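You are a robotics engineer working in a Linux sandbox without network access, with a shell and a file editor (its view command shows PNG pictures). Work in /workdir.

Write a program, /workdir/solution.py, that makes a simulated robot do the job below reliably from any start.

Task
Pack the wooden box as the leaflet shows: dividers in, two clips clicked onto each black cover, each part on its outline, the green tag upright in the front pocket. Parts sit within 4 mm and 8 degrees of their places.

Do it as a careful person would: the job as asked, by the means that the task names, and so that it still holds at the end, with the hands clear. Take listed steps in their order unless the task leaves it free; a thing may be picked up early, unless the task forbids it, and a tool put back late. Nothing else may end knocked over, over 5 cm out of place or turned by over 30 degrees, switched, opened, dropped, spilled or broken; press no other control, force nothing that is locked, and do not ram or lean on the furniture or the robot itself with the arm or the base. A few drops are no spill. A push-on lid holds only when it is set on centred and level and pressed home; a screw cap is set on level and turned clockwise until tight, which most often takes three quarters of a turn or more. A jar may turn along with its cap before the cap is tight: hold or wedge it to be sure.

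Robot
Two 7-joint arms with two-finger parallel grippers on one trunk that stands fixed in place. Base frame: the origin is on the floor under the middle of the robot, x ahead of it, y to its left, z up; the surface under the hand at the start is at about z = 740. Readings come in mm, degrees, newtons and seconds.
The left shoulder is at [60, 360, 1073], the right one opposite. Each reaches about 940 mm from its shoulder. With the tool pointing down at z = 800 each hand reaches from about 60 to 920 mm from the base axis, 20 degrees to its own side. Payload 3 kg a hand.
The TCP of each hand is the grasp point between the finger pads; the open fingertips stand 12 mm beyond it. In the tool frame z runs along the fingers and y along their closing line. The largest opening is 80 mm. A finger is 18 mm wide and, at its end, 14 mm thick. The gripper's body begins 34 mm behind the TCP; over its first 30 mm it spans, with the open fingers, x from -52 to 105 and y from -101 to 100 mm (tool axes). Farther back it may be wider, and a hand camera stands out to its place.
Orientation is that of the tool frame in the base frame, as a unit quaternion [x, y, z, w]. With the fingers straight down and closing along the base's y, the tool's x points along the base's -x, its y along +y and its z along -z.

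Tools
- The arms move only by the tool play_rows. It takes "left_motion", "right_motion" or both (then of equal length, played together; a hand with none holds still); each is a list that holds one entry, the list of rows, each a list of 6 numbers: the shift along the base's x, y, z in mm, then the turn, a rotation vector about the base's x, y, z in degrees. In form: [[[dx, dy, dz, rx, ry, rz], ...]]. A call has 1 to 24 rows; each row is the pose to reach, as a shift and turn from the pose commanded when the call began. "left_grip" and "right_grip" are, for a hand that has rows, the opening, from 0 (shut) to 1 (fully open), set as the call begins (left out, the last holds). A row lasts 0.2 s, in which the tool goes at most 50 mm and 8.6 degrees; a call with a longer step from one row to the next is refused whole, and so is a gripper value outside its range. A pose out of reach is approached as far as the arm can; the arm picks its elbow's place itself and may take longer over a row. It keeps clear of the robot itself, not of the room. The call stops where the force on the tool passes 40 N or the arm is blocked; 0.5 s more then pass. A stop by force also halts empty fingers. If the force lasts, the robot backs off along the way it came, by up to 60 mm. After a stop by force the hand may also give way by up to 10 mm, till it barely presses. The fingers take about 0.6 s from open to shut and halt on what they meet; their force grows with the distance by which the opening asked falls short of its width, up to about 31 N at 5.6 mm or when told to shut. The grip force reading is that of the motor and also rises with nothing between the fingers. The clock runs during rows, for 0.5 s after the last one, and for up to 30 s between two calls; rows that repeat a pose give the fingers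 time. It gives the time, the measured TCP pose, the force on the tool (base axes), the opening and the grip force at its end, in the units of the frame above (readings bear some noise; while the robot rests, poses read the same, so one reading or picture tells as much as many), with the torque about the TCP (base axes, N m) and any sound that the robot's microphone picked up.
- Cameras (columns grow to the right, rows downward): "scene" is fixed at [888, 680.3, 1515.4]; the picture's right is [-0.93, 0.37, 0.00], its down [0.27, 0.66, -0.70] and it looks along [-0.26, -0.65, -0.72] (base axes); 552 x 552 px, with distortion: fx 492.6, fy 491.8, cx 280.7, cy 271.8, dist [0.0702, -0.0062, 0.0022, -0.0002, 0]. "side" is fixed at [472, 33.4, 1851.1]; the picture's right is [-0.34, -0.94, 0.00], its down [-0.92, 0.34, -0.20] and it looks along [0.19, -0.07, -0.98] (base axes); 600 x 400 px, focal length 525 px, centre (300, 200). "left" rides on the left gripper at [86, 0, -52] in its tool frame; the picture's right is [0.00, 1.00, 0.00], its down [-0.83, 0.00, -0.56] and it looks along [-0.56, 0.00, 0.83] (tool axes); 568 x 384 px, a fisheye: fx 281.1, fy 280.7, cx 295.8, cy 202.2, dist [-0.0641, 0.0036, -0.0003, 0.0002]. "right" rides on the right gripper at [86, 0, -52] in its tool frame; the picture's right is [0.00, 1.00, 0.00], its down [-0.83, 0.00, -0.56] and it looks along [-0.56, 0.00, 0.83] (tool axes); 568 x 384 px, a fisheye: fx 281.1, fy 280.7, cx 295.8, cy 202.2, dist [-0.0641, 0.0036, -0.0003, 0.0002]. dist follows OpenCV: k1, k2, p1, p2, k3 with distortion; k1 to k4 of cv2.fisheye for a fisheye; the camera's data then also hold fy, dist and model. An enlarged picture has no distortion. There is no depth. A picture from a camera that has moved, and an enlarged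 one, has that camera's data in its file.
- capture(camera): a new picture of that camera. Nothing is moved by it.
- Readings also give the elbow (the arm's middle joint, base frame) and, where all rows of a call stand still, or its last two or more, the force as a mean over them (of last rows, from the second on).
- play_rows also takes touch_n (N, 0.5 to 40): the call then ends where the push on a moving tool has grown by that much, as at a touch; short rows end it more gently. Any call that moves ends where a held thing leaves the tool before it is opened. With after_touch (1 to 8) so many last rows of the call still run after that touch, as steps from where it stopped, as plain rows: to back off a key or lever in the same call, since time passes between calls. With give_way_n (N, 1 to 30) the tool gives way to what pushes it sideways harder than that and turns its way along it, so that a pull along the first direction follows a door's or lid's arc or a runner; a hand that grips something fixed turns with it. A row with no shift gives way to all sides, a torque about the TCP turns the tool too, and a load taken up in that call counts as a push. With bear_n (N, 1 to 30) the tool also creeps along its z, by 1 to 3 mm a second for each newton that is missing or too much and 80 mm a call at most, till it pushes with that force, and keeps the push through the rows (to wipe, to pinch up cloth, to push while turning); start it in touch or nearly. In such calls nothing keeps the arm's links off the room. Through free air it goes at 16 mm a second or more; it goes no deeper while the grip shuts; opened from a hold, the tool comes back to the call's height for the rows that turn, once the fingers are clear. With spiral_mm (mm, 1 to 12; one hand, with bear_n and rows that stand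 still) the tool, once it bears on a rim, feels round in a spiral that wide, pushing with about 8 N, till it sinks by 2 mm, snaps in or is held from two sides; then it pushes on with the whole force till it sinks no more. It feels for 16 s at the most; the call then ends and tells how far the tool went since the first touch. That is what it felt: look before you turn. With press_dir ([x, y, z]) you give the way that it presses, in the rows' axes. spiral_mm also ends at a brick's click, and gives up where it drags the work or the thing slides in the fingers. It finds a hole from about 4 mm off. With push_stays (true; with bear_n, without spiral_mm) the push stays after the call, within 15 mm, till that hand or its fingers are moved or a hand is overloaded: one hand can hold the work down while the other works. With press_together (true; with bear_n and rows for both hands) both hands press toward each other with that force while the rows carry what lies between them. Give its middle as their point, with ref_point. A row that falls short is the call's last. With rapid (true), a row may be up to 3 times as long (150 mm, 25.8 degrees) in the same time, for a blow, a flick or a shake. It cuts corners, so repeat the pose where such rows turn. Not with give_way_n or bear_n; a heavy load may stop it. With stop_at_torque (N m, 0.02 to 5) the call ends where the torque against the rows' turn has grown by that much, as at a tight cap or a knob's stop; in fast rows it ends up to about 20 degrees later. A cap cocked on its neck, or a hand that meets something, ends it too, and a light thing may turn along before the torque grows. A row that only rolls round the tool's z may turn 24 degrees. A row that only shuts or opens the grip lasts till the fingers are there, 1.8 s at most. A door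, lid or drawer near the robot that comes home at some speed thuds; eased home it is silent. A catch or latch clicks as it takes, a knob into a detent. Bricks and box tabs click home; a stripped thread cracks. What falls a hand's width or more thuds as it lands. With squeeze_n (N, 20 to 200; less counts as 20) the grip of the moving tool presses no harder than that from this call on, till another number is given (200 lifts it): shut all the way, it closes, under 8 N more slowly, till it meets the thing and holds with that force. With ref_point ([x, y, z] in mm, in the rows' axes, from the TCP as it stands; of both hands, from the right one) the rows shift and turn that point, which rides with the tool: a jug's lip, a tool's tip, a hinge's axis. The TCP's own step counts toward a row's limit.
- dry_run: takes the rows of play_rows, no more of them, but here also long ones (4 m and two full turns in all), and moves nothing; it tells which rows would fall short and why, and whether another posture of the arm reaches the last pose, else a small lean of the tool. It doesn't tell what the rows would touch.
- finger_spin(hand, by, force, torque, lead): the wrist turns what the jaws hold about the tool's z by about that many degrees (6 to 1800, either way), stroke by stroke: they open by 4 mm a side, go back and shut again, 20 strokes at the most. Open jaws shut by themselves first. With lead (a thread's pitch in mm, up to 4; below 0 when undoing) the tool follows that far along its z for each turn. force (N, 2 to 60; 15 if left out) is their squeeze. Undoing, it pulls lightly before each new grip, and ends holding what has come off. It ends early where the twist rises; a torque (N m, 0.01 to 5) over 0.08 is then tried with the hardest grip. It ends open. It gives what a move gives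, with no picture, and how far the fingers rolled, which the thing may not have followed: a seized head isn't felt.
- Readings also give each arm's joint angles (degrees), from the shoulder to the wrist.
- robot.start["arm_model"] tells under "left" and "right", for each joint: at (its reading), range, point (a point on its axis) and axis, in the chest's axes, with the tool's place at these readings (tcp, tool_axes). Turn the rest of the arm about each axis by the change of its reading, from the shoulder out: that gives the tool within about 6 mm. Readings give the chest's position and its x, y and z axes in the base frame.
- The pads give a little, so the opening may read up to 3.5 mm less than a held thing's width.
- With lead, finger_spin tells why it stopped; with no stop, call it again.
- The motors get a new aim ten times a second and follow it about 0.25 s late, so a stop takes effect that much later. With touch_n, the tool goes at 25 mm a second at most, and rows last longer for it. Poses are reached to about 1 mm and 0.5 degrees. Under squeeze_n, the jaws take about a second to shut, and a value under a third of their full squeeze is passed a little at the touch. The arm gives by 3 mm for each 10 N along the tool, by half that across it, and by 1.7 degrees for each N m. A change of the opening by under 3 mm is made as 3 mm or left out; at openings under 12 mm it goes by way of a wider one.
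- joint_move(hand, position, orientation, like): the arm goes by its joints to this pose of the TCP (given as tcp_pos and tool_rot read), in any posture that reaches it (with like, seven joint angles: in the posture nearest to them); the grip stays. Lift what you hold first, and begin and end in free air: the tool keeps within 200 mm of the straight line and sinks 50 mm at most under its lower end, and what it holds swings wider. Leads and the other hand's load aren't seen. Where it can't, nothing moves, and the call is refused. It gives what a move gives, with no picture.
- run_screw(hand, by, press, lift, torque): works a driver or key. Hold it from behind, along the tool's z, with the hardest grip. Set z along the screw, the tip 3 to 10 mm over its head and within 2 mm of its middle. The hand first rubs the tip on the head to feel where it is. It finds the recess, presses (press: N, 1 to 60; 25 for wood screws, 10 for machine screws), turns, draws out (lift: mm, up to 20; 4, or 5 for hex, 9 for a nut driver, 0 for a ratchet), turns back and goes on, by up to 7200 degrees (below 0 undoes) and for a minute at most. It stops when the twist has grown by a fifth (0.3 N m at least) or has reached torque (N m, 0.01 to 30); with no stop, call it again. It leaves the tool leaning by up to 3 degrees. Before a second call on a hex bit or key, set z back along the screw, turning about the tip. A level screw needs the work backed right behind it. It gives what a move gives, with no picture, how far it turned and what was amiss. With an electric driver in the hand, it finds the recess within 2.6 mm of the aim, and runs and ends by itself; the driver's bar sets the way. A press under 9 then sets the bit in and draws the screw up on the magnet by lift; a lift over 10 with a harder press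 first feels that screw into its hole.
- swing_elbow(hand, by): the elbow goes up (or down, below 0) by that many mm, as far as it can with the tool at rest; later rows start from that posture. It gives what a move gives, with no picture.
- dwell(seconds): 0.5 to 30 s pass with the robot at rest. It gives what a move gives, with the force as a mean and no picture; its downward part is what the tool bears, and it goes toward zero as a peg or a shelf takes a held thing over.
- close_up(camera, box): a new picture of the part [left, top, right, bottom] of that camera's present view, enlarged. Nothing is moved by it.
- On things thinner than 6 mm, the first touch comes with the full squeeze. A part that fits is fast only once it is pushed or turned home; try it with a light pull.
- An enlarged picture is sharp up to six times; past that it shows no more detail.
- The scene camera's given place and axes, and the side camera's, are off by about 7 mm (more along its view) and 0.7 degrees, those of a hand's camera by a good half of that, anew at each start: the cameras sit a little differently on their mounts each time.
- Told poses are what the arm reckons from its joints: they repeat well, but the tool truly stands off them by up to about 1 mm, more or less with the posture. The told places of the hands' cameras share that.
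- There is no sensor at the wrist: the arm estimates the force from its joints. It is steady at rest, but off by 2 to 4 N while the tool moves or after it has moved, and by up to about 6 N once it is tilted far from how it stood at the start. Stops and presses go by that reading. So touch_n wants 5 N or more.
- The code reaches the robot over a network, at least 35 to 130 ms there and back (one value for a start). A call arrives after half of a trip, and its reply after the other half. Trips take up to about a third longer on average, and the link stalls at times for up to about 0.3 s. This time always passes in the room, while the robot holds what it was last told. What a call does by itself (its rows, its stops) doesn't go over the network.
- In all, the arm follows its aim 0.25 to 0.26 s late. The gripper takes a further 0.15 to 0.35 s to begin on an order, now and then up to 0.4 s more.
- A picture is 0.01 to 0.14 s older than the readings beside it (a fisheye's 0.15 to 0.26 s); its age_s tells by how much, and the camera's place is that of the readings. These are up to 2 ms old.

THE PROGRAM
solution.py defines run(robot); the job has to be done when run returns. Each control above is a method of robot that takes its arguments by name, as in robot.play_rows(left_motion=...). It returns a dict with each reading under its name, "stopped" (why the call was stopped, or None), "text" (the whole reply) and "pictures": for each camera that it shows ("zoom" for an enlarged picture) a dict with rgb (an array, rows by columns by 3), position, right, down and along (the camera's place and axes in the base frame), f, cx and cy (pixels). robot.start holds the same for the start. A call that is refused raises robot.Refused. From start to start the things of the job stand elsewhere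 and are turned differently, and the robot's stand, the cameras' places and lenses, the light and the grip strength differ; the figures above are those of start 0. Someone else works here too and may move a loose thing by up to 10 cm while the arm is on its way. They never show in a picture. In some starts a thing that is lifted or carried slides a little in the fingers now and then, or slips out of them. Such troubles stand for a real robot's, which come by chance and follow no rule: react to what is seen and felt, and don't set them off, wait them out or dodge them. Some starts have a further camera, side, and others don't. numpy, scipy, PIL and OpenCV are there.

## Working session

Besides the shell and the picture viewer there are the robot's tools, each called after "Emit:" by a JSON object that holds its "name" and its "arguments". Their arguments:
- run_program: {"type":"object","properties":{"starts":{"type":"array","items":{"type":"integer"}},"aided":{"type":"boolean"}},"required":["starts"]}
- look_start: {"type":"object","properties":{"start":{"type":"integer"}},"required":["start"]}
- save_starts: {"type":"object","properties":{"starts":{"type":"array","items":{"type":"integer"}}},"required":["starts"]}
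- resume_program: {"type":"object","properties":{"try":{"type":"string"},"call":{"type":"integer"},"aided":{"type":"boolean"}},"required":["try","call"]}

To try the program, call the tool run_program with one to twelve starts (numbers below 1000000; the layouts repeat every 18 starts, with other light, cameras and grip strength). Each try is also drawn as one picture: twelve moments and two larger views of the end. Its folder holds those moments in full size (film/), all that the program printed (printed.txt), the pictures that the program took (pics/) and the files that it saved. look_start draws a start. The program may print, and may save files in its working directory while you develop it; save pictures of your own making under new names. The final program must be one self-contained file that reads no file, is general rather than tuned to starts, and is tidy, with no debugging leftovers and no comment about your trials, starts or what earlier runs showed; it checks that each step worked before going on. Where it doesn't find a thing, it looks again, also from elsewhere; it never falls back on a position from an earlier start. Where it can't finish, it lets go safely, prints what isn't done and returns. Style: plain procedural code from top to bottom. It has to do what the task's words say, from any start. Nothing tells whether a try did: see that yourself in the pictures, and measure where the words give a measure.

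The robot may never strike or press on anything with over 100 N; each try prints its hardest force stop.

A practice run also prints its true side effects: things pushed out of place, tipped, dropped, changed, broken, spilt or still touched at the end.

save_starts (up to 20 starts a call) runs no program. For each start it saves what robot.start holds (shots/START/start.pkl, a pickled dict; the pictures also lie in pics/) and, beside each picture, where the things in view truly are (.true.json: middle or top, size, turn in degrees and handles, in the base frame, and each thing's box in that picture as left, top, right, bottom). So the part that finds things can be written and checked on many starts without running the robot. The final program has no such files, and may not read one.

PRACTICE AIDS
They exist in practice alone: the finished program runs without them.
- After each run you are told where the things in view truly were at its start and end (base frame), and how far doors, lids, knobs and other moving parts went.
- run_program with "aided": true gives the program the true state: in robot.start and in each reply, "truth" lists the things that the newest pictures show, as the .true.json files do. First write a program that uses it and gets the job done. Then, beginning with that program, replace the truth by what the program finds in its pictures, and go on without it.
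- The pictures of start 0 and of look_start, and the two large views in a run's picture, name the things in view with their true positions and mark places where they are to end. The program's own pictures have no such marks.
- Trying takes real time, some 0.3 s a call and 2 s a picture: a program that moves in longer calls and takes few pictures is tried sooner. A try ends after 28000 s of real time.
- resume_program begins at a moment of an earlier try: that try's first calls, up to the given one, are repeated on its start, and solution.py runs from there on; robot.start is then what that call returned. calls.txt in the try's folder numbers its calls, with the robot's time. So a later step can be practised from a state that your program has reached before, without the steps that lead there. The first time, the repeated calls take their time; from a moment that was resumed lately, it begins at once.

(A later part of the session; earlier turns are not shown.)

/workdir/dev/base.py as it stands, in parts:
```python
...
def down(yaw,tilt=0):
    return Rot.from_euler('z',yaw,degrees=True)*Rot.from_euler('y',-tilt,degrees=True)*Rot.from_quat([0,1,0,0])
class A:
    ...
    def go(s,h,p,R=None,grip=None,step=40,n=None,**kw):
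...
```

Emit:
{"name": "run_program", "arguments": {"starts": [0]}}

```text
start 0: the program ran to its end; ended at 8 s after 7 calls; force stops 0; side effects: none; picture: runs/005_start0/film.png
truly, at the start (base frame, mm): wooden set box middle [710.0, -9.0, 769.0], turned -93.0 degrees; long divider middle [695.0, 230.0, 769.0], turned 0.0 degrees; short divider middle [695.0, 320.0, 769.0], turned 0.0 degrees; short divider middle [695.0, 275.0, 769.0], turned 0.0 degrees; black trim cover middle [482.0, -122.0, 747.0], turned -90.0 degrees; grey pull cup middle [470.0, -296.0, 755.0], turned -59.0 degrees; silver switch bezel middle [611.0, -426.0, 748.0], turned -13.0 degrees; black trim cover middle [715.0, -237.0, 747.0], turned -71.0 degrees; grey pull cup middle [871.0, -305.0, 755.0], turned 40.0 degrees; silver switch bezel middle [737.0, -361.0, 748.0], turned 96.0 degrees; green lot tag middle [785.0, 405.0, 778.0], turned -90.0 degrees; white cover clip middle [473.0, 286.0, 752.0], turned -77.0 degrees; white cover clip middle [645.0, 444.0, 752.0], turned -63.0 degrees; white cover clip middle [665.0, 386.0, 752.0], turned -92.0 degrees; white cover clip middle [727.0, 401.0, 752.0], turned 171.0 degrees
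truly, at the end (base frame, mm): wooden set box middle [710.0, -9.0, 769.0], turned -93.0 degrees; long divider middle [695.0, 230.0, 769.0], turned 0.0 degrees; short divider middle [695.0, 320.0, 769.0], turned 0.0 degrees; short divider middle [695.0, 275.0, 769.0], turned 0.0 degrees; black trim cover middle [482.0, -122.0, 747.0], turned -90.0 degrees; grey pull cup middle [470.0, -296.0, 755.0], turned -59.0 degrees; silver switch bezel middle [611.0, -426.0, 748.0], turned -13.0 degrees; black trim cover middle [715.0, -237.0, 747.0], turned -71.0 degrees; grey pull cup middle [871.0, -305.0, 755.0], turned 40.0 degrees; silver switch bezel middle [737.0, -361.0, 748.0], turned 96.0 degrees; green lot tag middle [785.0, 405.0, 778.0], turned -90.0 degrees; white cover clip middle [473.0, 286.0, 752.0], turned -77.0 degrees; white cover clip middle [645.0, 444.0, 752.0], turned -63.0 degrees; white cover clip middle [665.0, 386.0, 752.0], turned -92.0 degrees; white cover clip middle [727.0, 401.0, 752.0], turned 171.0 degrees; blue stock tote middle [670.0, 600.0, 777.0], turned -90.0 degrees
would meet the other arm; short by 108.0 mm and 0.0 degrees; no clear posture reaches the last pose from here)', 'left hand would fall short': 'row 1 (row 1: the arm would meet the other arm; short by 108.0 mm and 0.0 degrees; no clear posture reaches the last pose from here)', 'pictures': {}}
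{'stopped': None, 'text': 'left hand would fall short: row 1 (row 1: the arm is stretched; short by 31.0 mm and 0.0 degrees; no clear posture reaches the last pose from here; it does with the tool turned by [0.0, -30.0, 0.0] degrees about the base axes)', 'left hand would fall short': 'row 1 (row 1: the arm is stretched; short by 31.0 mm and 0.0 degrees; no clear posture reaches the last pose from here; it does with the tool turned by [0.0, -30.0, 0.0] degrees about the base axes)', 'pictures': {}}
clock: 5.2
left_tcp_pos: [426.3, 285.8, 899.6]
left_tool_rot: [0.001, 0.975, -0.002, 0.222]
left_contact_force: [-0.4, -0.7, 1.0]
left_torque: [0.15, 0.15, -0.14]
left_width: 80.1
left_gripper_force: 0.1
left_joint angles: [-48.4, -27.4, 82.4, 163.3, 95.8, 11.8, -55.6]
left_elbow: [31.2, 204.0, 1358.9]
right_tcp_pos: [519.5, -261.8, 1020.7]
right_tool_rot: [0.0, 1.0, 0.0, 0.0]
right_contact_force: [-0.5, -1.8, -0.9]
right_torque: [0.36, -0.12, 0.21]
right_width: 80.1
right_gripper_force: 0.0
right_joint angles: [6.4, -9.8, 5.6, 137.6, 1.2, 52.2, 11.2]
right_elbow: [85.9, -349.1, 1398.1]
left joints allow a turn about the tool's z of: [160.0, -260.0]
chest position: [0.3, -0.2, 1073.1]
chest axes: [[1.0, 0.0, -0.0002], [0.0, 1.0, 0.0002], [0.0002, -0.0002, 1.0]]
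clock: 8.1
left_tcp_pos: [726.7, 273.4, 977.0]
left_tool_rot: [0.001, 0.961, 0.002, -0.277]
left_contact_force: [-0.3, -1.3, 0.8]
left_torque: [0.37, 0.01, -0.12]
left_width: 80.1
left_gripper_force: 0.0
left_joint angles: [-161.2, -69.7, 131.1, 27.5, 43.6, 123.4, -2.1]
left_elbow: [378.0, 317.1, 1132.1]
left hand out of reach, approached as far as the arm can: row 9 (row 9: joint 1 at its end (1 is at the shoulder); short by 10.0 mm and 2.0 degrees)
right_tcp_pos: [519.2, -261.8, 1020.8]
right_tool_rot: [0.0, 1.0, 0.0, 0.0]
right_contact_force: [0.0, -1.7, -1.6]
right_torque: [0.36, 0.08, 0.11]
right_width: 80.1
right_gripper_force: 0.1
right_joint angles: [6.4, -9.8, 5.6, 137.6, 1.2, 52.2, 11.2]
right_elbow: [85.9, -349.1, 1398.1]
left joints allow a turn about the tool's z of: [200.0, -120.0]
chest position: [-0.1, -0.3, 1073.1]
chest axes: [[1.0, 0.0001, 0.0002], [-0.0001, 1.0, 0.0003], [-0.0002, -0.0003, 1.0]]
```

```bash
cd /workdir; cat > dev/rec.py <<'E'
import pickle as _pickle
class Rec:
    """dev only: logs every call"""
    def __init__(s,robot):
        s._r=robot; s.start=robot.start; s.Refused=robot.Refused; s._f=open('log.pkl','wb'); s.n=0
        s._put('start',{},robot.start)
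    def _put(s,name,kw,r):
        r=dict(r); r['pictures']={k:{**v,'rgb':cv2.imencode('.png',v['rgb'],[cv2.IMWRITE_PNG_COMPRESSION,1])[1]} for k,v in r.get('pictures',{}).items()}
        _pickle.dump((name,kw,r),s._f); s._f.flush()
    def __getattr__(s,name):
        def f(**kw):
            try: r=getattr(s._r,name)(**kw)
            except s.Refused as e:
                s._put(name,kw,{'refused':str(e)}); raise
            s.n+=1; s._put(name,kw,r); return r
        return f
E
cat > dev/logio.py <<'E'
import pickle, cv2, numpy as np, glob
def load(run):
    fs=glob.glob(f'/workdir/runs/{run}*/log.pkl'); assert len(fs)==1,fs
    out=[]
    with open(fs[0],'rb') as f:
        while True:
            try: n,kw,r=pickle.load(f)
            except Exception: break
            for v in r.get('pictures',{}).values(): v['rgb']=cv2.imdecode(v['rgb'],cv2.IMREAD_COLOR)
            out.append((n,kw,r))
    return out
E
cat dev/base.py dev/rec.py > solution.py; cat >> solution.py <<'E'
def run(robot):
    robot=Rec(robot); a=A(robot)
    t=[t for t in robot.start['truth'] if t['name']=='wooden set box'][0]
    C=np.array(t['centre'],float)
    for h,o,s in(('left','right',1),('right','left',-1)):
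        a.go(o,[400,-s*450,1050],down(0))
        for b in([150,240,250,340],[340,240,440,340]): robot.close_up(camera=h,box=b)
        for yaw,tilt,z,off in((0,0,930,60),(0,-20,900,20),(0,10,860,60),(-60,0,930,50),(-110,0,900,40),(-160,0,930,0),(-80,-15,880,0),(45,0,900,40)):
            R=down(s*yaw,tilt); d=R.apply([1,0,0]); p=C+d*off; p[2]=z
            r=a.go(h,p,R); r=a.go(h,p,R)
            print(r[h+'_joint angles'],[k for k in r if 'reach' in k])
            robot.capture(camera=h)
            robot.close_up(camera=h,box=[146,10,446,310])
        a.go(h,[520,s*250,1000],down(0))
        for g in(0.5,0.15,0):
            a.go(h,[520,s*250,1000],grip=g,n=5); robot.close_up(camera=h,box=[216,210,376,370])
        a.go(h,[520,s*250,1000],grip=1,n=5)
E
```

```text
(no output)
```

Emit:
{"name": "run_program", "arguments": {"starts": [0,9], "aided": true}}

```text
start 0: the program ran to its end; ended at 80 s after 86 calls; force stops 0; side effects: none; picture: runs/006_start0/film.png
truly, at the start (base frame, mm): wooden set box middle [710.0, -9.0, 769.0], turned -93.0 degrees; long divider middle [695.0, 230.0, 769.0], turned 0.0 degrees; short divider middle [695.0, 320.0, 769.0], turned 0.0 degrees; short divider middle [695.0, 275.0, 769.0], turned 0.0 degrees; black trim cover middle [482.0, -122.0, 747.0], turned -90.0 degrees; grey pull cup middle [470.0, -296.0, 755.0], turned -59.0 degrees; silver switch bezel middle [611.0, -426.0, 748.0], turned -13.0 degrees; black trim cover middle [715.0, -237.0, 747.0], turned -71.0 degrees; grey pull cup middle [871.0, -305.0, 755.0], turned 40.0 degrees; silver switch bezel middle [737.0, -361.0, 748.0], turned 96.0 degrees; green lot tag middle [785.0, 405.0, 778.0], turned -90.0 degrees; white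 cover clip middle [473.0, 286.0, 752.0], turned -77.0 degrees; white cover clip middle [645.0, 444.0, 752.0], turned -63.0 degrees; white cover clip middle [665.0, 386.0, 752.0], turned -92.0 degrees; white cover clip middle [727.0, 401.0, 752.0], turned 171.0 degrees
truly, at the end (base frame, mm): wooden set box middle [710.0, -9.0, 769.0], turned -93.0 degrees; long divider middle [695.0, 230.0, 769.0], turned 0.0 degrees; short divider middle [695.0, 320.0, 769.0], turned 0.0 degrees; short divider middle [695.0, 275.0, 769.0], turned 0.0 degrees; black trim cover middle [482.0, -122.0, 747.0], turned -90.0 degrees; grey pull cup middle [470.0, -296.0, 755.0], turned -59.0 degrees; silver switch bezel middle [611.0, -426.0, 748.0], turned -13.0 degrees; black trim cover middle [715.0, -237.0, 747.0], turned -71.0 degrees; grey pull cup middle [871.0, -305.0, 755.0], turned 40.0 degrees; silver switch bezel middle [737.0, -361.0, 748.0], turned 96.0 degrees; green lot tag middle [785.0, 405.0, 778.0], turned -90.0 degrees; white cover clip middle [473.0, 286.0, 752.0], turned -77.0 degrees; white cover clip middle [645.0, 444.0, 752.0], turned -63.0 degrees; white cover clip middle [665.0, 386.0, 752.0], turned -92.0 degrees; white cover clip middle [727.0, 401.0, 752.0], turned 171.0 degrees; blue stock tote middle [670.0, 600.0, 777.0], turned -90.0 degrees
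[22.7, 34.7, 11.3, 90.6, -7.7, 55.4, 36.5] []
[21.9, 61.9, 12.8, 45.4, -1.4, 90.8, 30.2] []
[27.6, 37.3, 5.6, 99.4, -14.6, 35.8, 42.9] []
[10.8, 37.6, 20.9, 87.6, -14.7, 57.6, -24.4] []
[7.7, 49.1, 27.0, 75.0, -23.0, 61.5, -72.3] []
[6.2, 50.1, 35.2, 72.2, -29.2, 66.2, -116.5] []
[23.8, 58.8, 15.9, 55.1, -24.8, 79.2, -39.2] []
[29.9, 44.6, 3.7, 77.5, -2.9, 58.1, 79.0] []
[20.5, 33.0, 12.2, 93.5, -8.1, 54.4, 35.5] []
[19.8, 58.6, 13.5, 51.4, -2.1, 88.6, 29.0] []
[25.5, 35.9, 6.2, 102.1, -15.5, 34.4, 42.6] []
[8.5, 36.1, 21.6, 90.6, -15.1, 56.0, -25.2] []
[5.3, 47.6, 27.7, 77.9, -23.5, 60.3, -72.9] []
[3.5, 48.8, 36.3, 74.9, -29.3, 65.7, -117.6] []
[21.4, 55.8, 16.7, 60.8, -25.5, 76.8, -39.4] []
[28.6, 42.6, 3.6, 81.0, -3.1, 56.6, 78.0] []

start 9: the program ran to its end; ended at 77 s after 86 calls; force stops 0; side effects: none; picture: runs/006_start9/film.png
truly, at the start (base frame, mm): wooden set box middle [692.0, -100.0, 769.0], turned -95.0 degrees; long divider middle [695.0, 130.0, 769.0], turned 0.0 degrees; short divider middle [695.0, 220.0, 769.0], turned 0.0 degrees; short divider middle [695.0, 175.0, 769.0], turned 0.0 degrees; black trim cover middle [575.0, -358.0, 747.0], turned -92.0 degrees; grey pull cup middle [479.0, -182.0, 755.0], turned 47.0 degrees; silver switch bezel middle [475.0, -531.0, 748.0], turned -78.0 degrees; black trim cover middle [708.0, -348.0, 747.0], turned -71.0 degrees; grey pull cup middle [485.0, -292.0, 755.0], turned -179.0 degrees; silver switch bezel middle [842.0, -425.0, 748.0], turned -114.0 degrees; green lot tag middle [785.0, 305.0, 778.0], turned -90.0 degrees; white cover clip middle [554.0, 301.0, 752.0], turned -74.0 degrees; white cover clip middle [491.0, 252.0, 752.0], turned -55.0 degrees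; white cover clip middle [661.0, 286.0, 752.0], turned -178.0 degrees; white cover clip middle [710.0, 281.0, 752.0], turned -94.0 degrees
truly, at the end (base frame, mm): wooden set box middle [692.0, -100.0, 769.0], turned -95.0 degrees; long divider middle [695.0, 130.0, 769.0], turned 0.0 degrees; short divider middle [695.0, 220.0, 769.0], turned 0.0 degrees; short divider middle [695.0, 175.0, 769.0], turned 0.0 degrees; black trim cover middle [575.0, -358.0, 747.0], turned -92.0 degrees; grey pull cup middle [479.0, -182.0, 755.0], turned 47.0 degrees; silver switch bezel middle [475.0, -531.0, 748.0], turned -78.0 degrees; black trim cover middle [708.0, -348.0, 747.0], turned -71.0 degrees; grey pull cup middle [485.0, -292.0, 755.0], turned -179.0 degrees; silver switch bezel middle [842.0, -425.0, 748.0], turned -114.0 degrees; green lot tag middle [785.0, 305.0, 778.0], turned -90.0 degrees; white cover clip middle [554.0, 301.0, 752.0], turned -74.0 degrees; white cover clip middle [491.0, 252.0, 752.0], turned -55.0 degrees; white cover clip middle [661.0, 286.0, 752.0], turned -178.0 degrees; white cover clip middle [710.0, 281.0, 752.0], turned -94.0 degrees; blue stock tote middle [670.0, 500.0, 777.0], turned -90.0 degrees
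[33.5, 41.6, 7.2, 78.2, -5.4, 60.4, 41.6] []
[32.0, 70.0, 9.6, 29.2, 0.1, 93.5, 36.2] []
[40.9, 40.5, -0.7, 93.3, -15.4, 36.0, 52.3] []
[19.5, 38.8, 19.1, 85.3, -12.0, 53.6, -19.1] []
[15.7, 52.7, 26.5, 67.5, -18.5, 63.2, -69.2] []
[18.6, 58.5, 33.2, 53.8, -24.6, 76.3, -115.3] []
[32.3, 66.9, 15.3, 39.1, -21.0, 83.6, -36.7] []
[39.5, 51.0, 1.2, 65.1, -6.0, 63.4, 87.7] []
[12.9, 23.4, 12.4, 108.8, -6.5, 48.4, 28.7] []
[11.6, 43.7, 13.0, 77.6, -1.4, 78.1, 22.9] []
[18.1, 27.7, 6.5, 116.5, -14.8, 27.5, 36.5] []
[-0.1, 27.1, 21.8, 104.9, -12.5, 50.2, -32.2] []
[-4.5, 37.8, 27.9, 94.7, -21.0, 52.7, -78.7] []
[-8.4, 38.3, 37.6, 93.2, -26.9, 57.8, -122.2] []
[12.0, 42.4, 17.1, 84.8, -26.1, 65.7, -40.9] []
[22.8, 32.1, 3.1, 98.9, -2.4, 49.2, 72.1] []
```

```bash
cd /workdir; cat > dev/t.py <<'E'
import sys; sys.path.insert(0,'dev')
from logio import *
from scipy.spatial.transform import Rotation as Rot
np.set_printoptions(precision=3,suppress=True,linewidth=200)
L=load('006_start0')
last=L[0][2]; ims=[]
for i,(n,kw,r) in enumerate(L):
    if n=='play_rows': last=r
    if n=='capture':
        h=kw['camera']; c=r['pictures'][h]; R=Rot.from_quat(last[h+'_tool_rot'])
        print(i,h,R.inv().apply(c['position']-last[h+'_tcp_pos']).round(1),R.inv().apply(c['along']),R.inv().apply(c['right']), last[h+'_tcp_pos'], L[i-2][2][h+'_tcp_pos'])
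    if n=='close_up' and kw['camera']=='left': ims.append(r['pictures']['zoom']['rgb'][:,:,::-1]); c=r['pictures']['zoom']; print('   ',kw['box'],c['f'],c['cx'],c['cy'],c['rgb'].shape)
ims=[cv2.resize(i,(450,450)) for i in ims[:12]]
cv2.imwrite('dev/m.png',np.vstack([np.hstack(ims[i:i+4]) for i in(0,4,8)]))
E
python3 dev/t.py
```

```text
    [150, 240, 250, 340] 1144.2 757.6 -153.0 (568, 568, 3)
    [340, 240, 440, 340] 1152.3 -184.4 -154.9 (568, 568, 3)
6 left [ 86.2  -0.1 -53.1] [-0.562  0.001  0.827] [ 0.     1.    -0.002] [649.7, -9.4, 929.4] [650.0, -10.0, 929.7]
    [146, 10, 446, 310] 355.6 283.3 382.7 (568, 568, 3)
10 left [ 87.   -0.1 -52.7] [-0.562  0.001  0.827] [-0.001  1.    -0.001] [690.8, -8.8, 900.1] [690.7, -8.9, 899.8]
    [146, 10, 446, 310] 355.6 283.3 382.7 (568, 568, 3)
14 left [ 86.3   0.  -53. ] [-0.562  0.     0.827] [-0.001  1.    -0.001] [650.7, -9.1, 860.4] [650.9, -8.9, 860.9]
    [146, 10, 446, 310] 355.6 283.3 382.7 (568, 568, 3)
18 left [ 86.4  -0.1 -53.1] [-0.561 -0.001  0.828] [-0.001  1.     0.   ] [684.7, 34.4, 930.3] [684.5, 34.4, 930.1]
    [146, 10, 446, 310] 355.6 283.3 382.7 (568, 568, 3)
22 left [ 86.5   0.  -53.3] [-0.561 -0.001  0.828] [-0.     1.     0.001] [723.6, 28.7, 899.5] [723.6, 28.7, 899.3]
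    [146, 10, 446, 310] 355.6 283.3 382.7 (568, 568, 3)
26 left [ 86.2   0.1 -53.3] [-0.562 -0.001  0.827] [0.    1.    0.002] [709.4, -8.5, 929.5] [709.5, -8.6, 929.4]
    [146, 10, 446, 310] 355.6 283.3 382.7 (568, 568, 3)
30 left [ 86.8   0.3 -53.3] [-0.561 -0.002  0.827] [-0.002  1.     0.001] [709.7, -9.1, 879.9] [709.5, -9.4, 879.7]
    [146, 10, 446, 310] 355.6 283.3 382.7 (568, 568, 3)
34 left [ 86.4   0.1 -53.3] [-0.562 -0.001  0.827] [-0.001  1.     0.   ] [681.4, -37.4, 900.1] [681.3, -37.1, 900.9]
    [146, 10, 446, 310] 355.6 283.3 382.7 (568, 568, 3)
    [216, 210, 376, 370] 805.2 283.0 -22.5 (568, 568, 3)
    [216, 210, 376, 370] 805.2 283.0 -22.5 (568, 568, 3)
    [216, 210, 376, 370] 805.2 283.0 -22.5 (568, 568, 3)
49 right [ 85.6   0.7 -52.7] [-0.562  0.     0.827] [-0.     1.    -0.001] [649.7, -9.0, 930.2] [649.9, -9.1, 930.5]
53 right [ 86.    0.8 -52.9] [-0.561  0.     0.828] [-0.001  1.    -0.001] [691.0, -9.5, 899.9] [691.0, -9.5, 899.6]
57 right [ 85.6   0.9 -52.6] [-0.561 -0.     0.828] [-0.001  1.    -0.   ] [650.5, -9.6, 859.6] [650.5, -10.0, 859.5]
61 right [ 85.   -0.3 -52.6] [-0.562  0.     0.827] [-0.  1. -0.] [684.9, -52.9, 929.9] [684.9, -52.7, 930.2]
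65 right [ 85.9  -1.1 -52.6] [-0.563 -0.     0.827] [-0.001  1.    -0.001] [724.3, -46.8, 900.0] [724.4, -46.7, 900.3]
69 right [ 86.6  -1.  -52.9] [-0.563 -0.001  0.827] [0.    1.    0.001] [710.2, -9.3, 929.9] [710.4, -9.6, 929.8]
73 right [ 85.5  -0.5 -52.7] [-0.563 -0.001  0.827] [-0.001  1.     0.001] [709.5, -9.2, 880.3] [709.4, -9.2, 879.9]
77 right [ 86.2   1.3 -52.8] [-0.561 -0.002  0.828] [-0.001  1.     0.001] [681.4, 19.4, 900.3] [681.5, 19.6, 900.4]
```

View /workdir/dev/m.png

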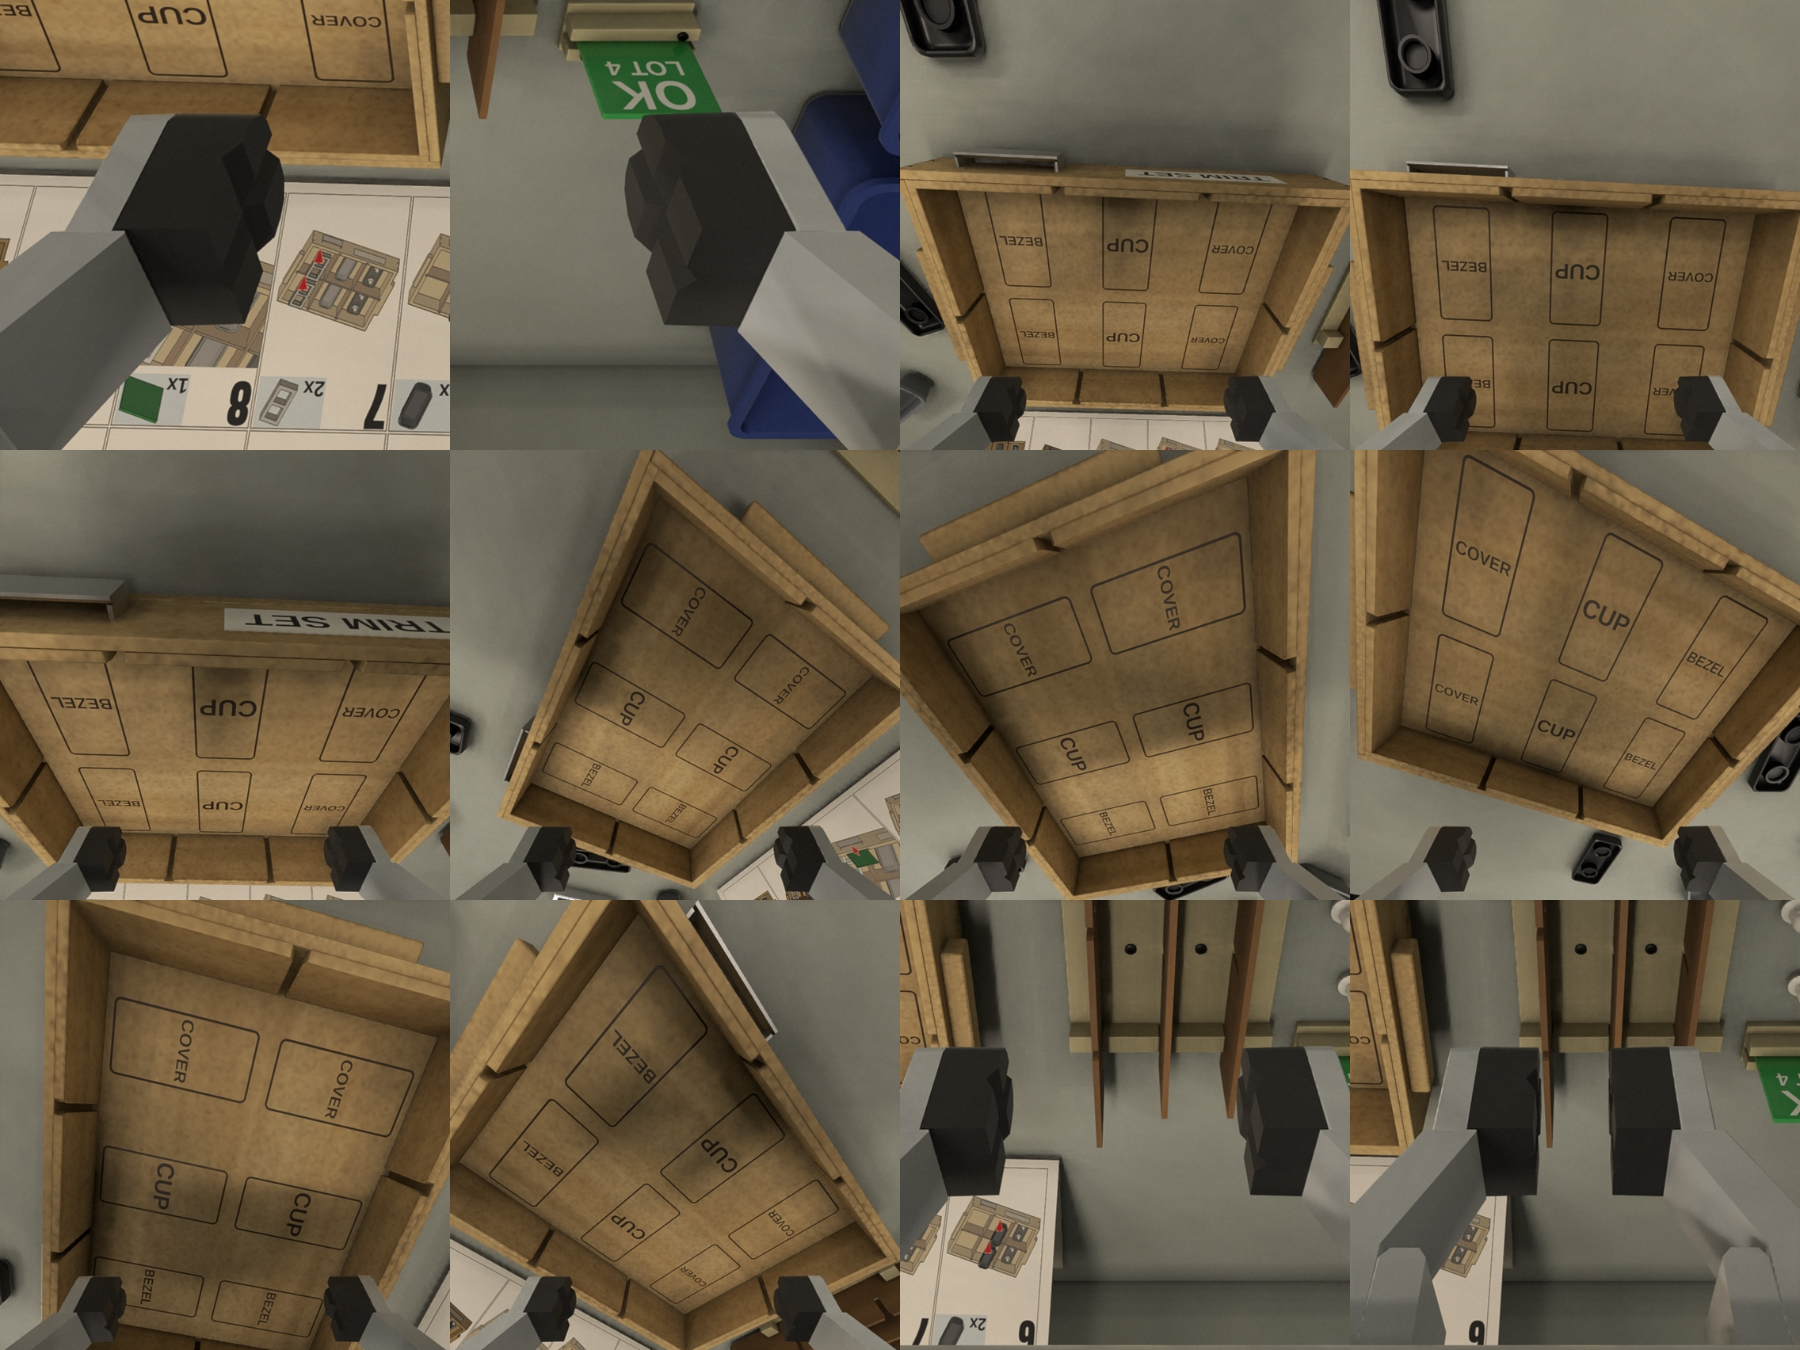

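```bash
cd /workdir; cat > dev/geo.py <<'E'
import numpy as np, cv2, sys
sys.path.insert(0,'/workdir/dev')
from logio import *
from scipy.spatial.transform import Rotation as Rot
from scipy.optimize import least_squares
from scipy import ndimage as ndi
np.set_printoptions(precision=2,suppress=True,linewidth=200)
def axes(c):
    M=np.array([c['right'],c['down'],c['along']]); u,_,v=np.linalg.svd(M); return u@v
def camof(c,mount=np.zeros(6)):
    A=axes(c); return c['position']+mount[:3]@A, Rot.from_rotvec(mount[3:],degrees=True).as_matrix()@A
def pix(c,Q):
    X,Y,Z=Q[...,0],Q[...,1],Q[...,2]
    if c.get('model')=='fisheye':
        r=np.hypot(X,Y)+1e-12; t=np.arctan2(r,Z); k=c['dist']; td=t*(1+k[0]*t**2+k[1]*t**4+k[2]*t**6+k[3]*t**8)
        return np.stack([c['f']*td*X/r+c['cx'],c['fy']*td*Y/r+c['cy']],-1)
    Z=np.maximum(Z,1e-3)
    return np.stack([c['f']*X/Z+c['cx'],c['f']*Y/Z+c['cy']],-1)
def proj(c,P,mount=np.zeros(6)):
    p,A=camof(c,mount); return pix(c,(P-p)@A.T)
def place(pose,P):
    return Rot.from_euler('z',pose[3],degrees=True).apply(P.reshape(-1,3)).reshape(P.shape)+pose[:3]
def ortho(c,pose,z,xr,yr,res,mount=np.zeros(6)):
    X,Y=np.meshgrid(np.arange(xr[0],xr[1],res),np.arange(yr[1],yr[0],-res))
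    uv=proj(c,place(pose,np.stack([X,Y,X*0+z],-1)),mount).astype(np.float32)
    return cv2.remap(c['rgb'],uv[...,0],uv[...,1],cv2.INTER_CUBIC)
E
cat > dev/t.py <<'E'
from geo import *
L=load('006_start0')
c=L[11][2]['pictures']['zoom']
pose=np.array([714.5,-9.2,740,-93])
im=ortho(c,pose,6,(-160,160),(-130,130),0.25)
for x in range(-150,151,10): cv2.line(im,(int((x+160)*4),0),(int((x+160)*4),12),(255,255,255)); cv2.putText(im,str(x),(int((x+160)*4)-12,25),0,0.35,(255,255,255))
for y in range(-120,121,10): cv2.line(im,(0,int((130-y)*4)),(12,int((130-y)*4)),(255,255,255)); cv2.putText(im,str(y),(14,int((130-y)*4)+4),0,0.35,(255,255,255))
cv2.imwrite('dev/m.png',im[:,:,::-1])
E
python3 dev/t.py
```

```text
(no output)
```

View /workdir/dev/m.png

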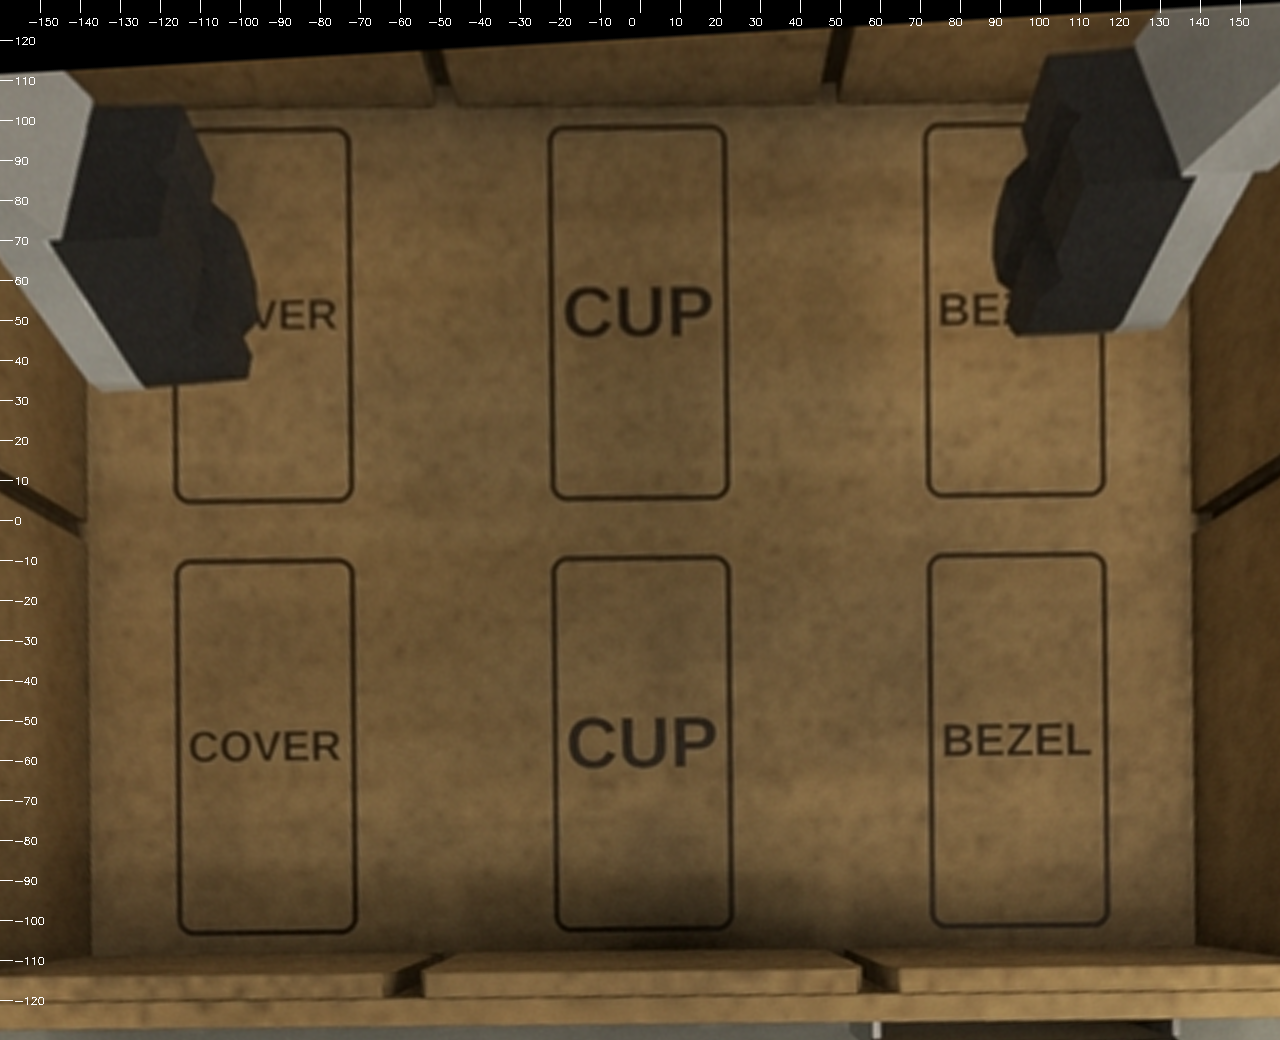

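```bash
cd /workdir; cat > dev/ba.py <<'E'
from geo import *
def outline_pts(g):
    px,py,hw,hh=g; P=[];T=[]
    for i in(-1,0,1):
        for j in(-1,1):
            for s in(-1,1):
                for t in np.linspace(-38,38,14): P.append([i*px+s*hw,j*py+t,0]);T.append([0,1,0])
                for t in np.linspace(-15,15,6): P.append([i*px+t,j*py+s*hh,0]);T.append([1,0,0])
    return np.array(P),np.array(T,float)
def search(c,P,T,mount,w,kind='dark',sig=1.2,gray=None):
    if gray is None: gray=np.log(c['rgb'].astype(np.float32).mean(2)+8)
    u=proj(c,P,mount); t=proj(c,P+T*0.5,mount)-u; t/=np.linalg.norm(t,axis=1)[:,None]+1e-9; n=np.c_[-t[:,1],t[:,0]]
    s=np.arange(-w-5,w+5.01,0.5); a=np.arange(-3,3.1,1)
    G=(u[:,None,None]+n[:,None,None]*s[None,:,None,None]+t[:,None,None]*a[None,None,:,None])
    pr=ndi.map_coordinates(gray,[G[...,1],G[...,0]],order=1,mode='nearest').mean(2)
    r=ndi.gaussian_filter1d(pr,sig*2,axis=1,order=2)*(sig*2)**2 if kind=='dark' else np.abs(ndi.gaussian_filter1d(pr,sig*2,axis=1,order=1))*sig*2
    r[:,:10]=-9; r[:,-10:]=-9
    k=r.argmax(1); i=np.arange(len(k)); a_,b_,c_=r[i,k-1],r[i,k],r[i,k+1]
    d=s[k]+0.5*0.5*(a_-c_)/(a_-2*b_+c_-1e-9)
    H,W=gray.shape
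    ok=(u[:,0]>5)&(u[:,0]<W-5)&(u[:,1]>5)&(u[:,1]<H-5)&(a_>-9)&(c_>-9)
    return u+n*d[:,None],n,b_,ok
def getviews(run,mode='cam',kind='close_up'):
    L=load(run); V=[]; last=None
    for n,kw,r in L:
        if n=='play_rows': last=r
        if n==kind and (kind=='capture' or kw['box'][0]==146):
            h=kw['camera']; c=dict(r['pictures']['zoom' if kind=='close_up' else h]); c['hand']=h
            if mode=='tcp':
                A=axes(c); M=np.array([[0,1,0],[-0.827,0,-0.5622],[-0.5622,0,0.827]])
                R=A.T@M
                c['position']=np.array(last[h+'_tcp_pos'])+R@np.array([86.3,0,-53])
            V.append(c)
    t=[t for t in L[0][2]['truth'] if t['name']=='wooden set box'][0]
    pose=np.array([*t['centre'][:2],746,t['yaw']],float); pose[:3]=place(pose,np.array([0,4.5,0.]))
    return V,pose
def fit(V,pose,freeg=True,g0=(94,54,22,46.5)):
    x=np.r_[pose,np.zeros(6),g0]
    for w in(12,8,4,3,3):
        obs=[]
        for c in V:
            P,T=outline_pts(x[10:14]); Pw=place(x[:4],P); Tw=place(np.r_[0,0,0,x[3]],T)
            q,n,b,ok=search(c,Pw,Tw,x[4:10],w if 'model' not in c else max(2,w*0.7),sig=1.2 if 'model' not in c else 1.0)
            p,_=camof(c,x[4:10]); pl=Rot.from_euler('z',-x[3],degrees=True).apply(p-x[:3])
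            top=P+(pl-P)*(52/pl[2]); ok&=(abs(top[:,0])<136)&(abs(top[:,1])<104)&(b>0.04)
            obs.append((q,n,ok))
        def res(x,split=False):
            Pw=place(x[:4],outline_pts(x[10:14])[0])
            r=[((proj(c,Pw,x[4:10])-q)*n).sum(1)[ok] for c,(q,n,ok) in zip(V,obs)]
            if split: return r
            return np.r_[np.concatenate(r),(x[10:14]-g0)*(0 if freeg else 1000)]
        x=least_squares(res,x,loss='cauchy',f_scale=max(0.5,w/6)).x
    return x,res(x,True),obs
if __name__=='__main__':
  for run in('006_start0','006_start9'):
    for mode,kind in(('cam','close_up'),('tcp','close_up'),('cam','capture')):
        V,pose=getviews(run,mode,kind)
        for h in('left','right'):
            x,r,_=fit([c for c in V if c['hand']==h],pose)
            print(run,mode,kind,h,x,np.array([np.median(abs(a)) for a in r]))
E
python3 dev/ba.py
```

```text
006_start0 cam close_up left [714.78  -9.54 751.59 -92.62   0.34   2.96 -11.09  -0.02   0.14  -0.11  96.41  55.24  22.42  47.54] [0.11 0.07 0.07 0.09 0.13 0.1  0.08 0.07]
006_start0 cam close_up right [715.21  -8.46 750.23 -92.7    2.16  -1.63   4.53  -0.09  -0.31   0.07  96.22  55.14  22.38  47.46] [0.07 0.11 0.15 0.12 0.1  0.07 0.14 0.12]
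006_start0 tcp close_up left [714.73  -9.62 750.34 -92.7    0.43   2.14  -9.15  -0.01   0.18  -0.18  96.01  54.97  22.33  47.31] [0.11 0.19 0.11 0.08 0.09 0.12 0.15 0.08]
006_start0 tcp close_up right [714.44  -9.31 749.56 -92.76   2.29  -2.17   6.61  -0.1   -0.26   0.02  95.72  54.83  22.26  47.19] [0.06 0.16 0.15 0.11 0.15 0.08 0.13 0.16]
006_start0 cam capture left [714.78  -9.53 751.57 -92.56   0.33   3.04 -11.05   0.04   0.05  -0.05  96.39  55.23  22.42  47.55] [0.08 0.1  0.08 0.09 0.09 0.09 0.06 0.05]
006_start0 cam capture right [715.2   -8.47 750.2  -92.71   2.21  -1.64   4.69  -0.02  -0.38   0.07  96.17  55.09  22.36  47.42] [0.12 0.08 0.09 0.1  0.07 0.07 0.08 0.1 ]
006_start9 cam close_up left [ 697.12 -100.39  751.95  -95.5     1.27    4.02    1.06   -0.11    0.13    0.     96.19   55.12   22.37   47.44] [0.08 0.07 0.2  0.14 0.09 0.08 0.13 0.12]
006_start9 cam close_up right [ 696.19 -100.82  751.4   -95.22    0.29    6.58   -9.61   -0.28   -0.5    -0.01   95.76   54.89   22.27   47.24] [0.09 0.2  0.07 0.1  0.1  0.09 0.13 0.06]
006_start9 tcp close_up left [ 696.87 -100.4   750.34  -95.56    1.24    2.99    3.17   -0.1     0.16   -0.05   95.82   54.91   22.28   47.26] [0.08 0.08 0.18 0.08 0.06 0.08 0.08 0.14]
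006_start9 tcp close_up right [ 697.12 -100.19  750.63  -95.35    0.65    4.43   -9.16   -0.27   -0.41   -0.1    96.04   55.02   22.34   47.35] [0.12 0.11 0.21 0.12 0.07 0.06 0.07 0.18]
006_start9 cam capture left [ 697.09 -100.4   751.97  -95.52    1.4     3.99    1.31   -0.02    0.09   -0.01   96.06   55.04   22.34   47.38] [0.07 0.07 0.15 0.06 0.08 0.07 0.05 0.08]
006_start9 cam capture right [ 696.2  -100.82  751.45  -95.25    0.43    6.66   -9.69   -0.2    -0.54   -0.02   95.77   54.88   22.27   47.23] [0.1  0.12 0.1  0.06 0.11 0.07 0.14 0.07]
```

```bash
cd /workdir; cat > dev/t.py <<'E'
from ba import *
g0=(96,55,22.3,47.3)
def ruler(im,xr,yr,res,st=10):
    im=im.copy()
    for x in range(int(np.ceil(xr[0]/st))*st,int(xr[1]),st):
        u=int(round((x-xr[0])/res)); cv2.line(im,(u,0),(u,10),(255,255,255)); cv2.putText(im,str(x),(u-10,22),0,0.35,(255,255,255))
        for y in range(int(np.ceil(yr[0]/st))*st,int(yr[1]),st): cv2.circle(im,(u,int(round((yr[1]-y)/res))),1,(0,255,255),-1)
    for y in range(int(np.ceil(yr[0]/st))*st,int(yr[1]),st):
        v=int(round((yr[1]-y)/res)); cv2.line(im,(0,v),(10,v),(255,255,255)); cv2.putText(im,str(y),(12,v+4),0,0.35,(255,255,255))
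    return im
if __name__=='__main__':
  V,pose=getviews('006_start0','cam')
  x,r,_=fit(V[:8],pose,False,g0); print(x)
  x2,r,_=fit(V[8:],pose,False,g0); print(x2)
  rows=[]
  for z in (48,):
    rows.append(np.hstack([ruler(ortho(V[k],x[:4],z,(30,170),(-135,-85),0.17,x[4:10]),(30,170),(-135,-85),0.17) for k in(0,1)]))
    rows.append(np.hstack([ruler(ortho(V[k],x[:4],z,(-170,-30),(-25,25),0.17,x[4:10]),(-170,-30),(-25,25),0.17) for k in(4,6)]))
  for z in (28,32):
    rows.append(np.hstack([ruler(ortho(V[k],x[:4],z,(30,170),(-135,-100),0.17,x[4:10]),(30,170),(-135,-100),0.17) for k in(0,1)]))
  cv2.imwrite('dev/m.png',np.vstack(rows)[:,:,::-1])
E
python3 dev/t.py; cp dev/t.py dev/rul.py
```

```text
[714.7   -9.55 751.76 -92.61   0.28   3.05 -10.17  -0.03   0.13  -0.1   96.    55.    22.3   47.3 ]
[715.16  -8.44 750.33 -92.7    2.18  -1.58   5.02  -0.1   -0.31   0.07  96.    55.    22.3   47.3 ]
```

View /workdir/dev/m.png

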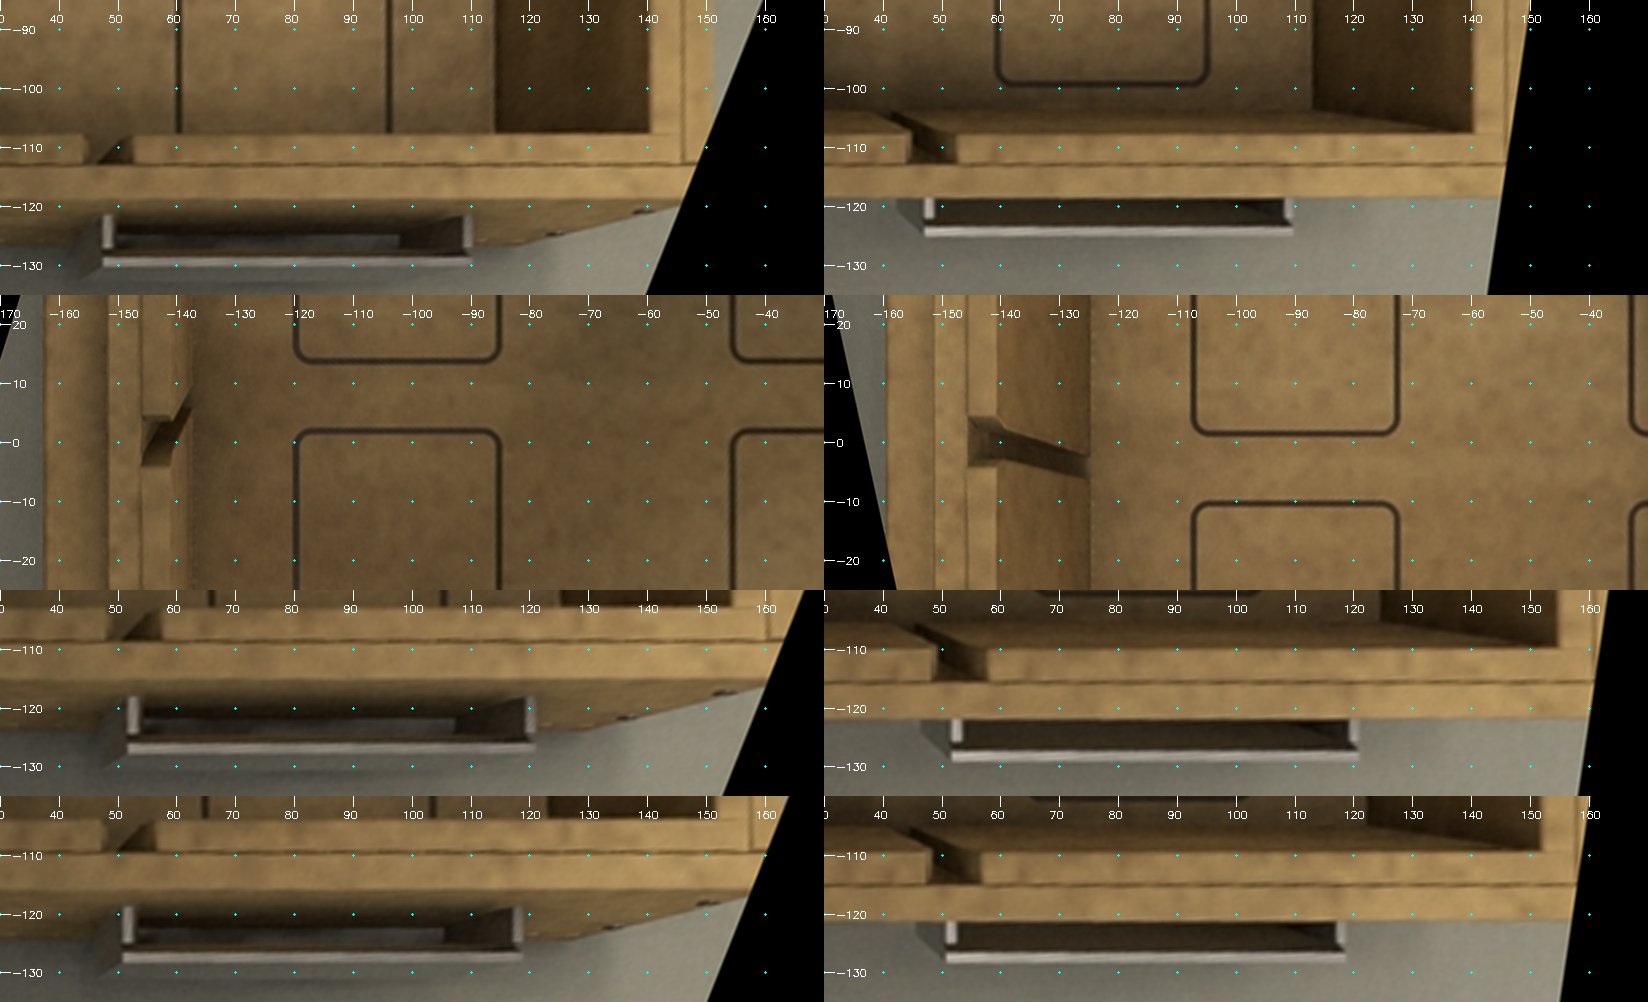

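```bash
cd /workdir; cat > dev/t.py <<'E'
from rul import *
import json
def lp(run,name):
    c=json.load(open(f'runs/{run}/pics/{name}.json')); c={k:(np.array(v) if isinstance(v,list) else v) for k,v in c.items()}
    c['rgb']=cv2.imread(f'runs/{run}/pics/{name}.png')[:,:,::-1].copy(); return c
mL=np.array([0.28,3.05,-10.17,-0.03,0.13,-0.1]); mR=np.array([2.18,-1.58,5.02,-0.1,-0.31,0.07])
def o(n,pose,z,m,g=1.0,xr=(-30,30),yr=(-55,55),res=0.18,st=10):
    im=ortho(lp('004_start0',n+'_zoom'),np.array(pose,float),z,xr,yr,res,m); im=(255*(im/255.)**g).astype(np.uint8); return ruler(im,xr,yr,res,st)
r1=np.hstack([o('014',[482,-122,740,-90],15,mR,0.55),o('020',[482,-122,740,-90],15,mR,0.55),o('020',[482,-122,740,-90],12,mR,0.55),o('026',[470,-296,740,-59],30,mR,0.7),o('037',[611,-426,740,-13],17,mR,0.8)])
# clip side: vertical plane through its axis
c=lp('004_start0','010_zoom')
xr=(-15,15);zr=(-3,27);res=0.05
X,Z=np.meshgrid(np.arange(*xr,res),np.arange(zr[1],zr[0],-res))
uv=proj(c,np.stack([X*0+473,286-X,741+Z],-1),mL).astype(np.float32)
a=ruler(cv2.remap(c['rgb'],uv[...,0],uv[...,1],cv2.INTER_CUBIC),xr,zr,res,2)
b=o('004',[473,286,741,-90],7,mL,1,(-15,15),(-15,15),0.05,2)
r2=np.hstack([a,b]); r2=np.pad(r2,((0,0),(0,r1.shape[1]-r2.shape[1]),(0,0)))
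cv2.imwrite('dev/m.png',np.vstack([r1,r2])[:,:,::-1])
E
python3 dev/t.py
```

```text
(no output)
```

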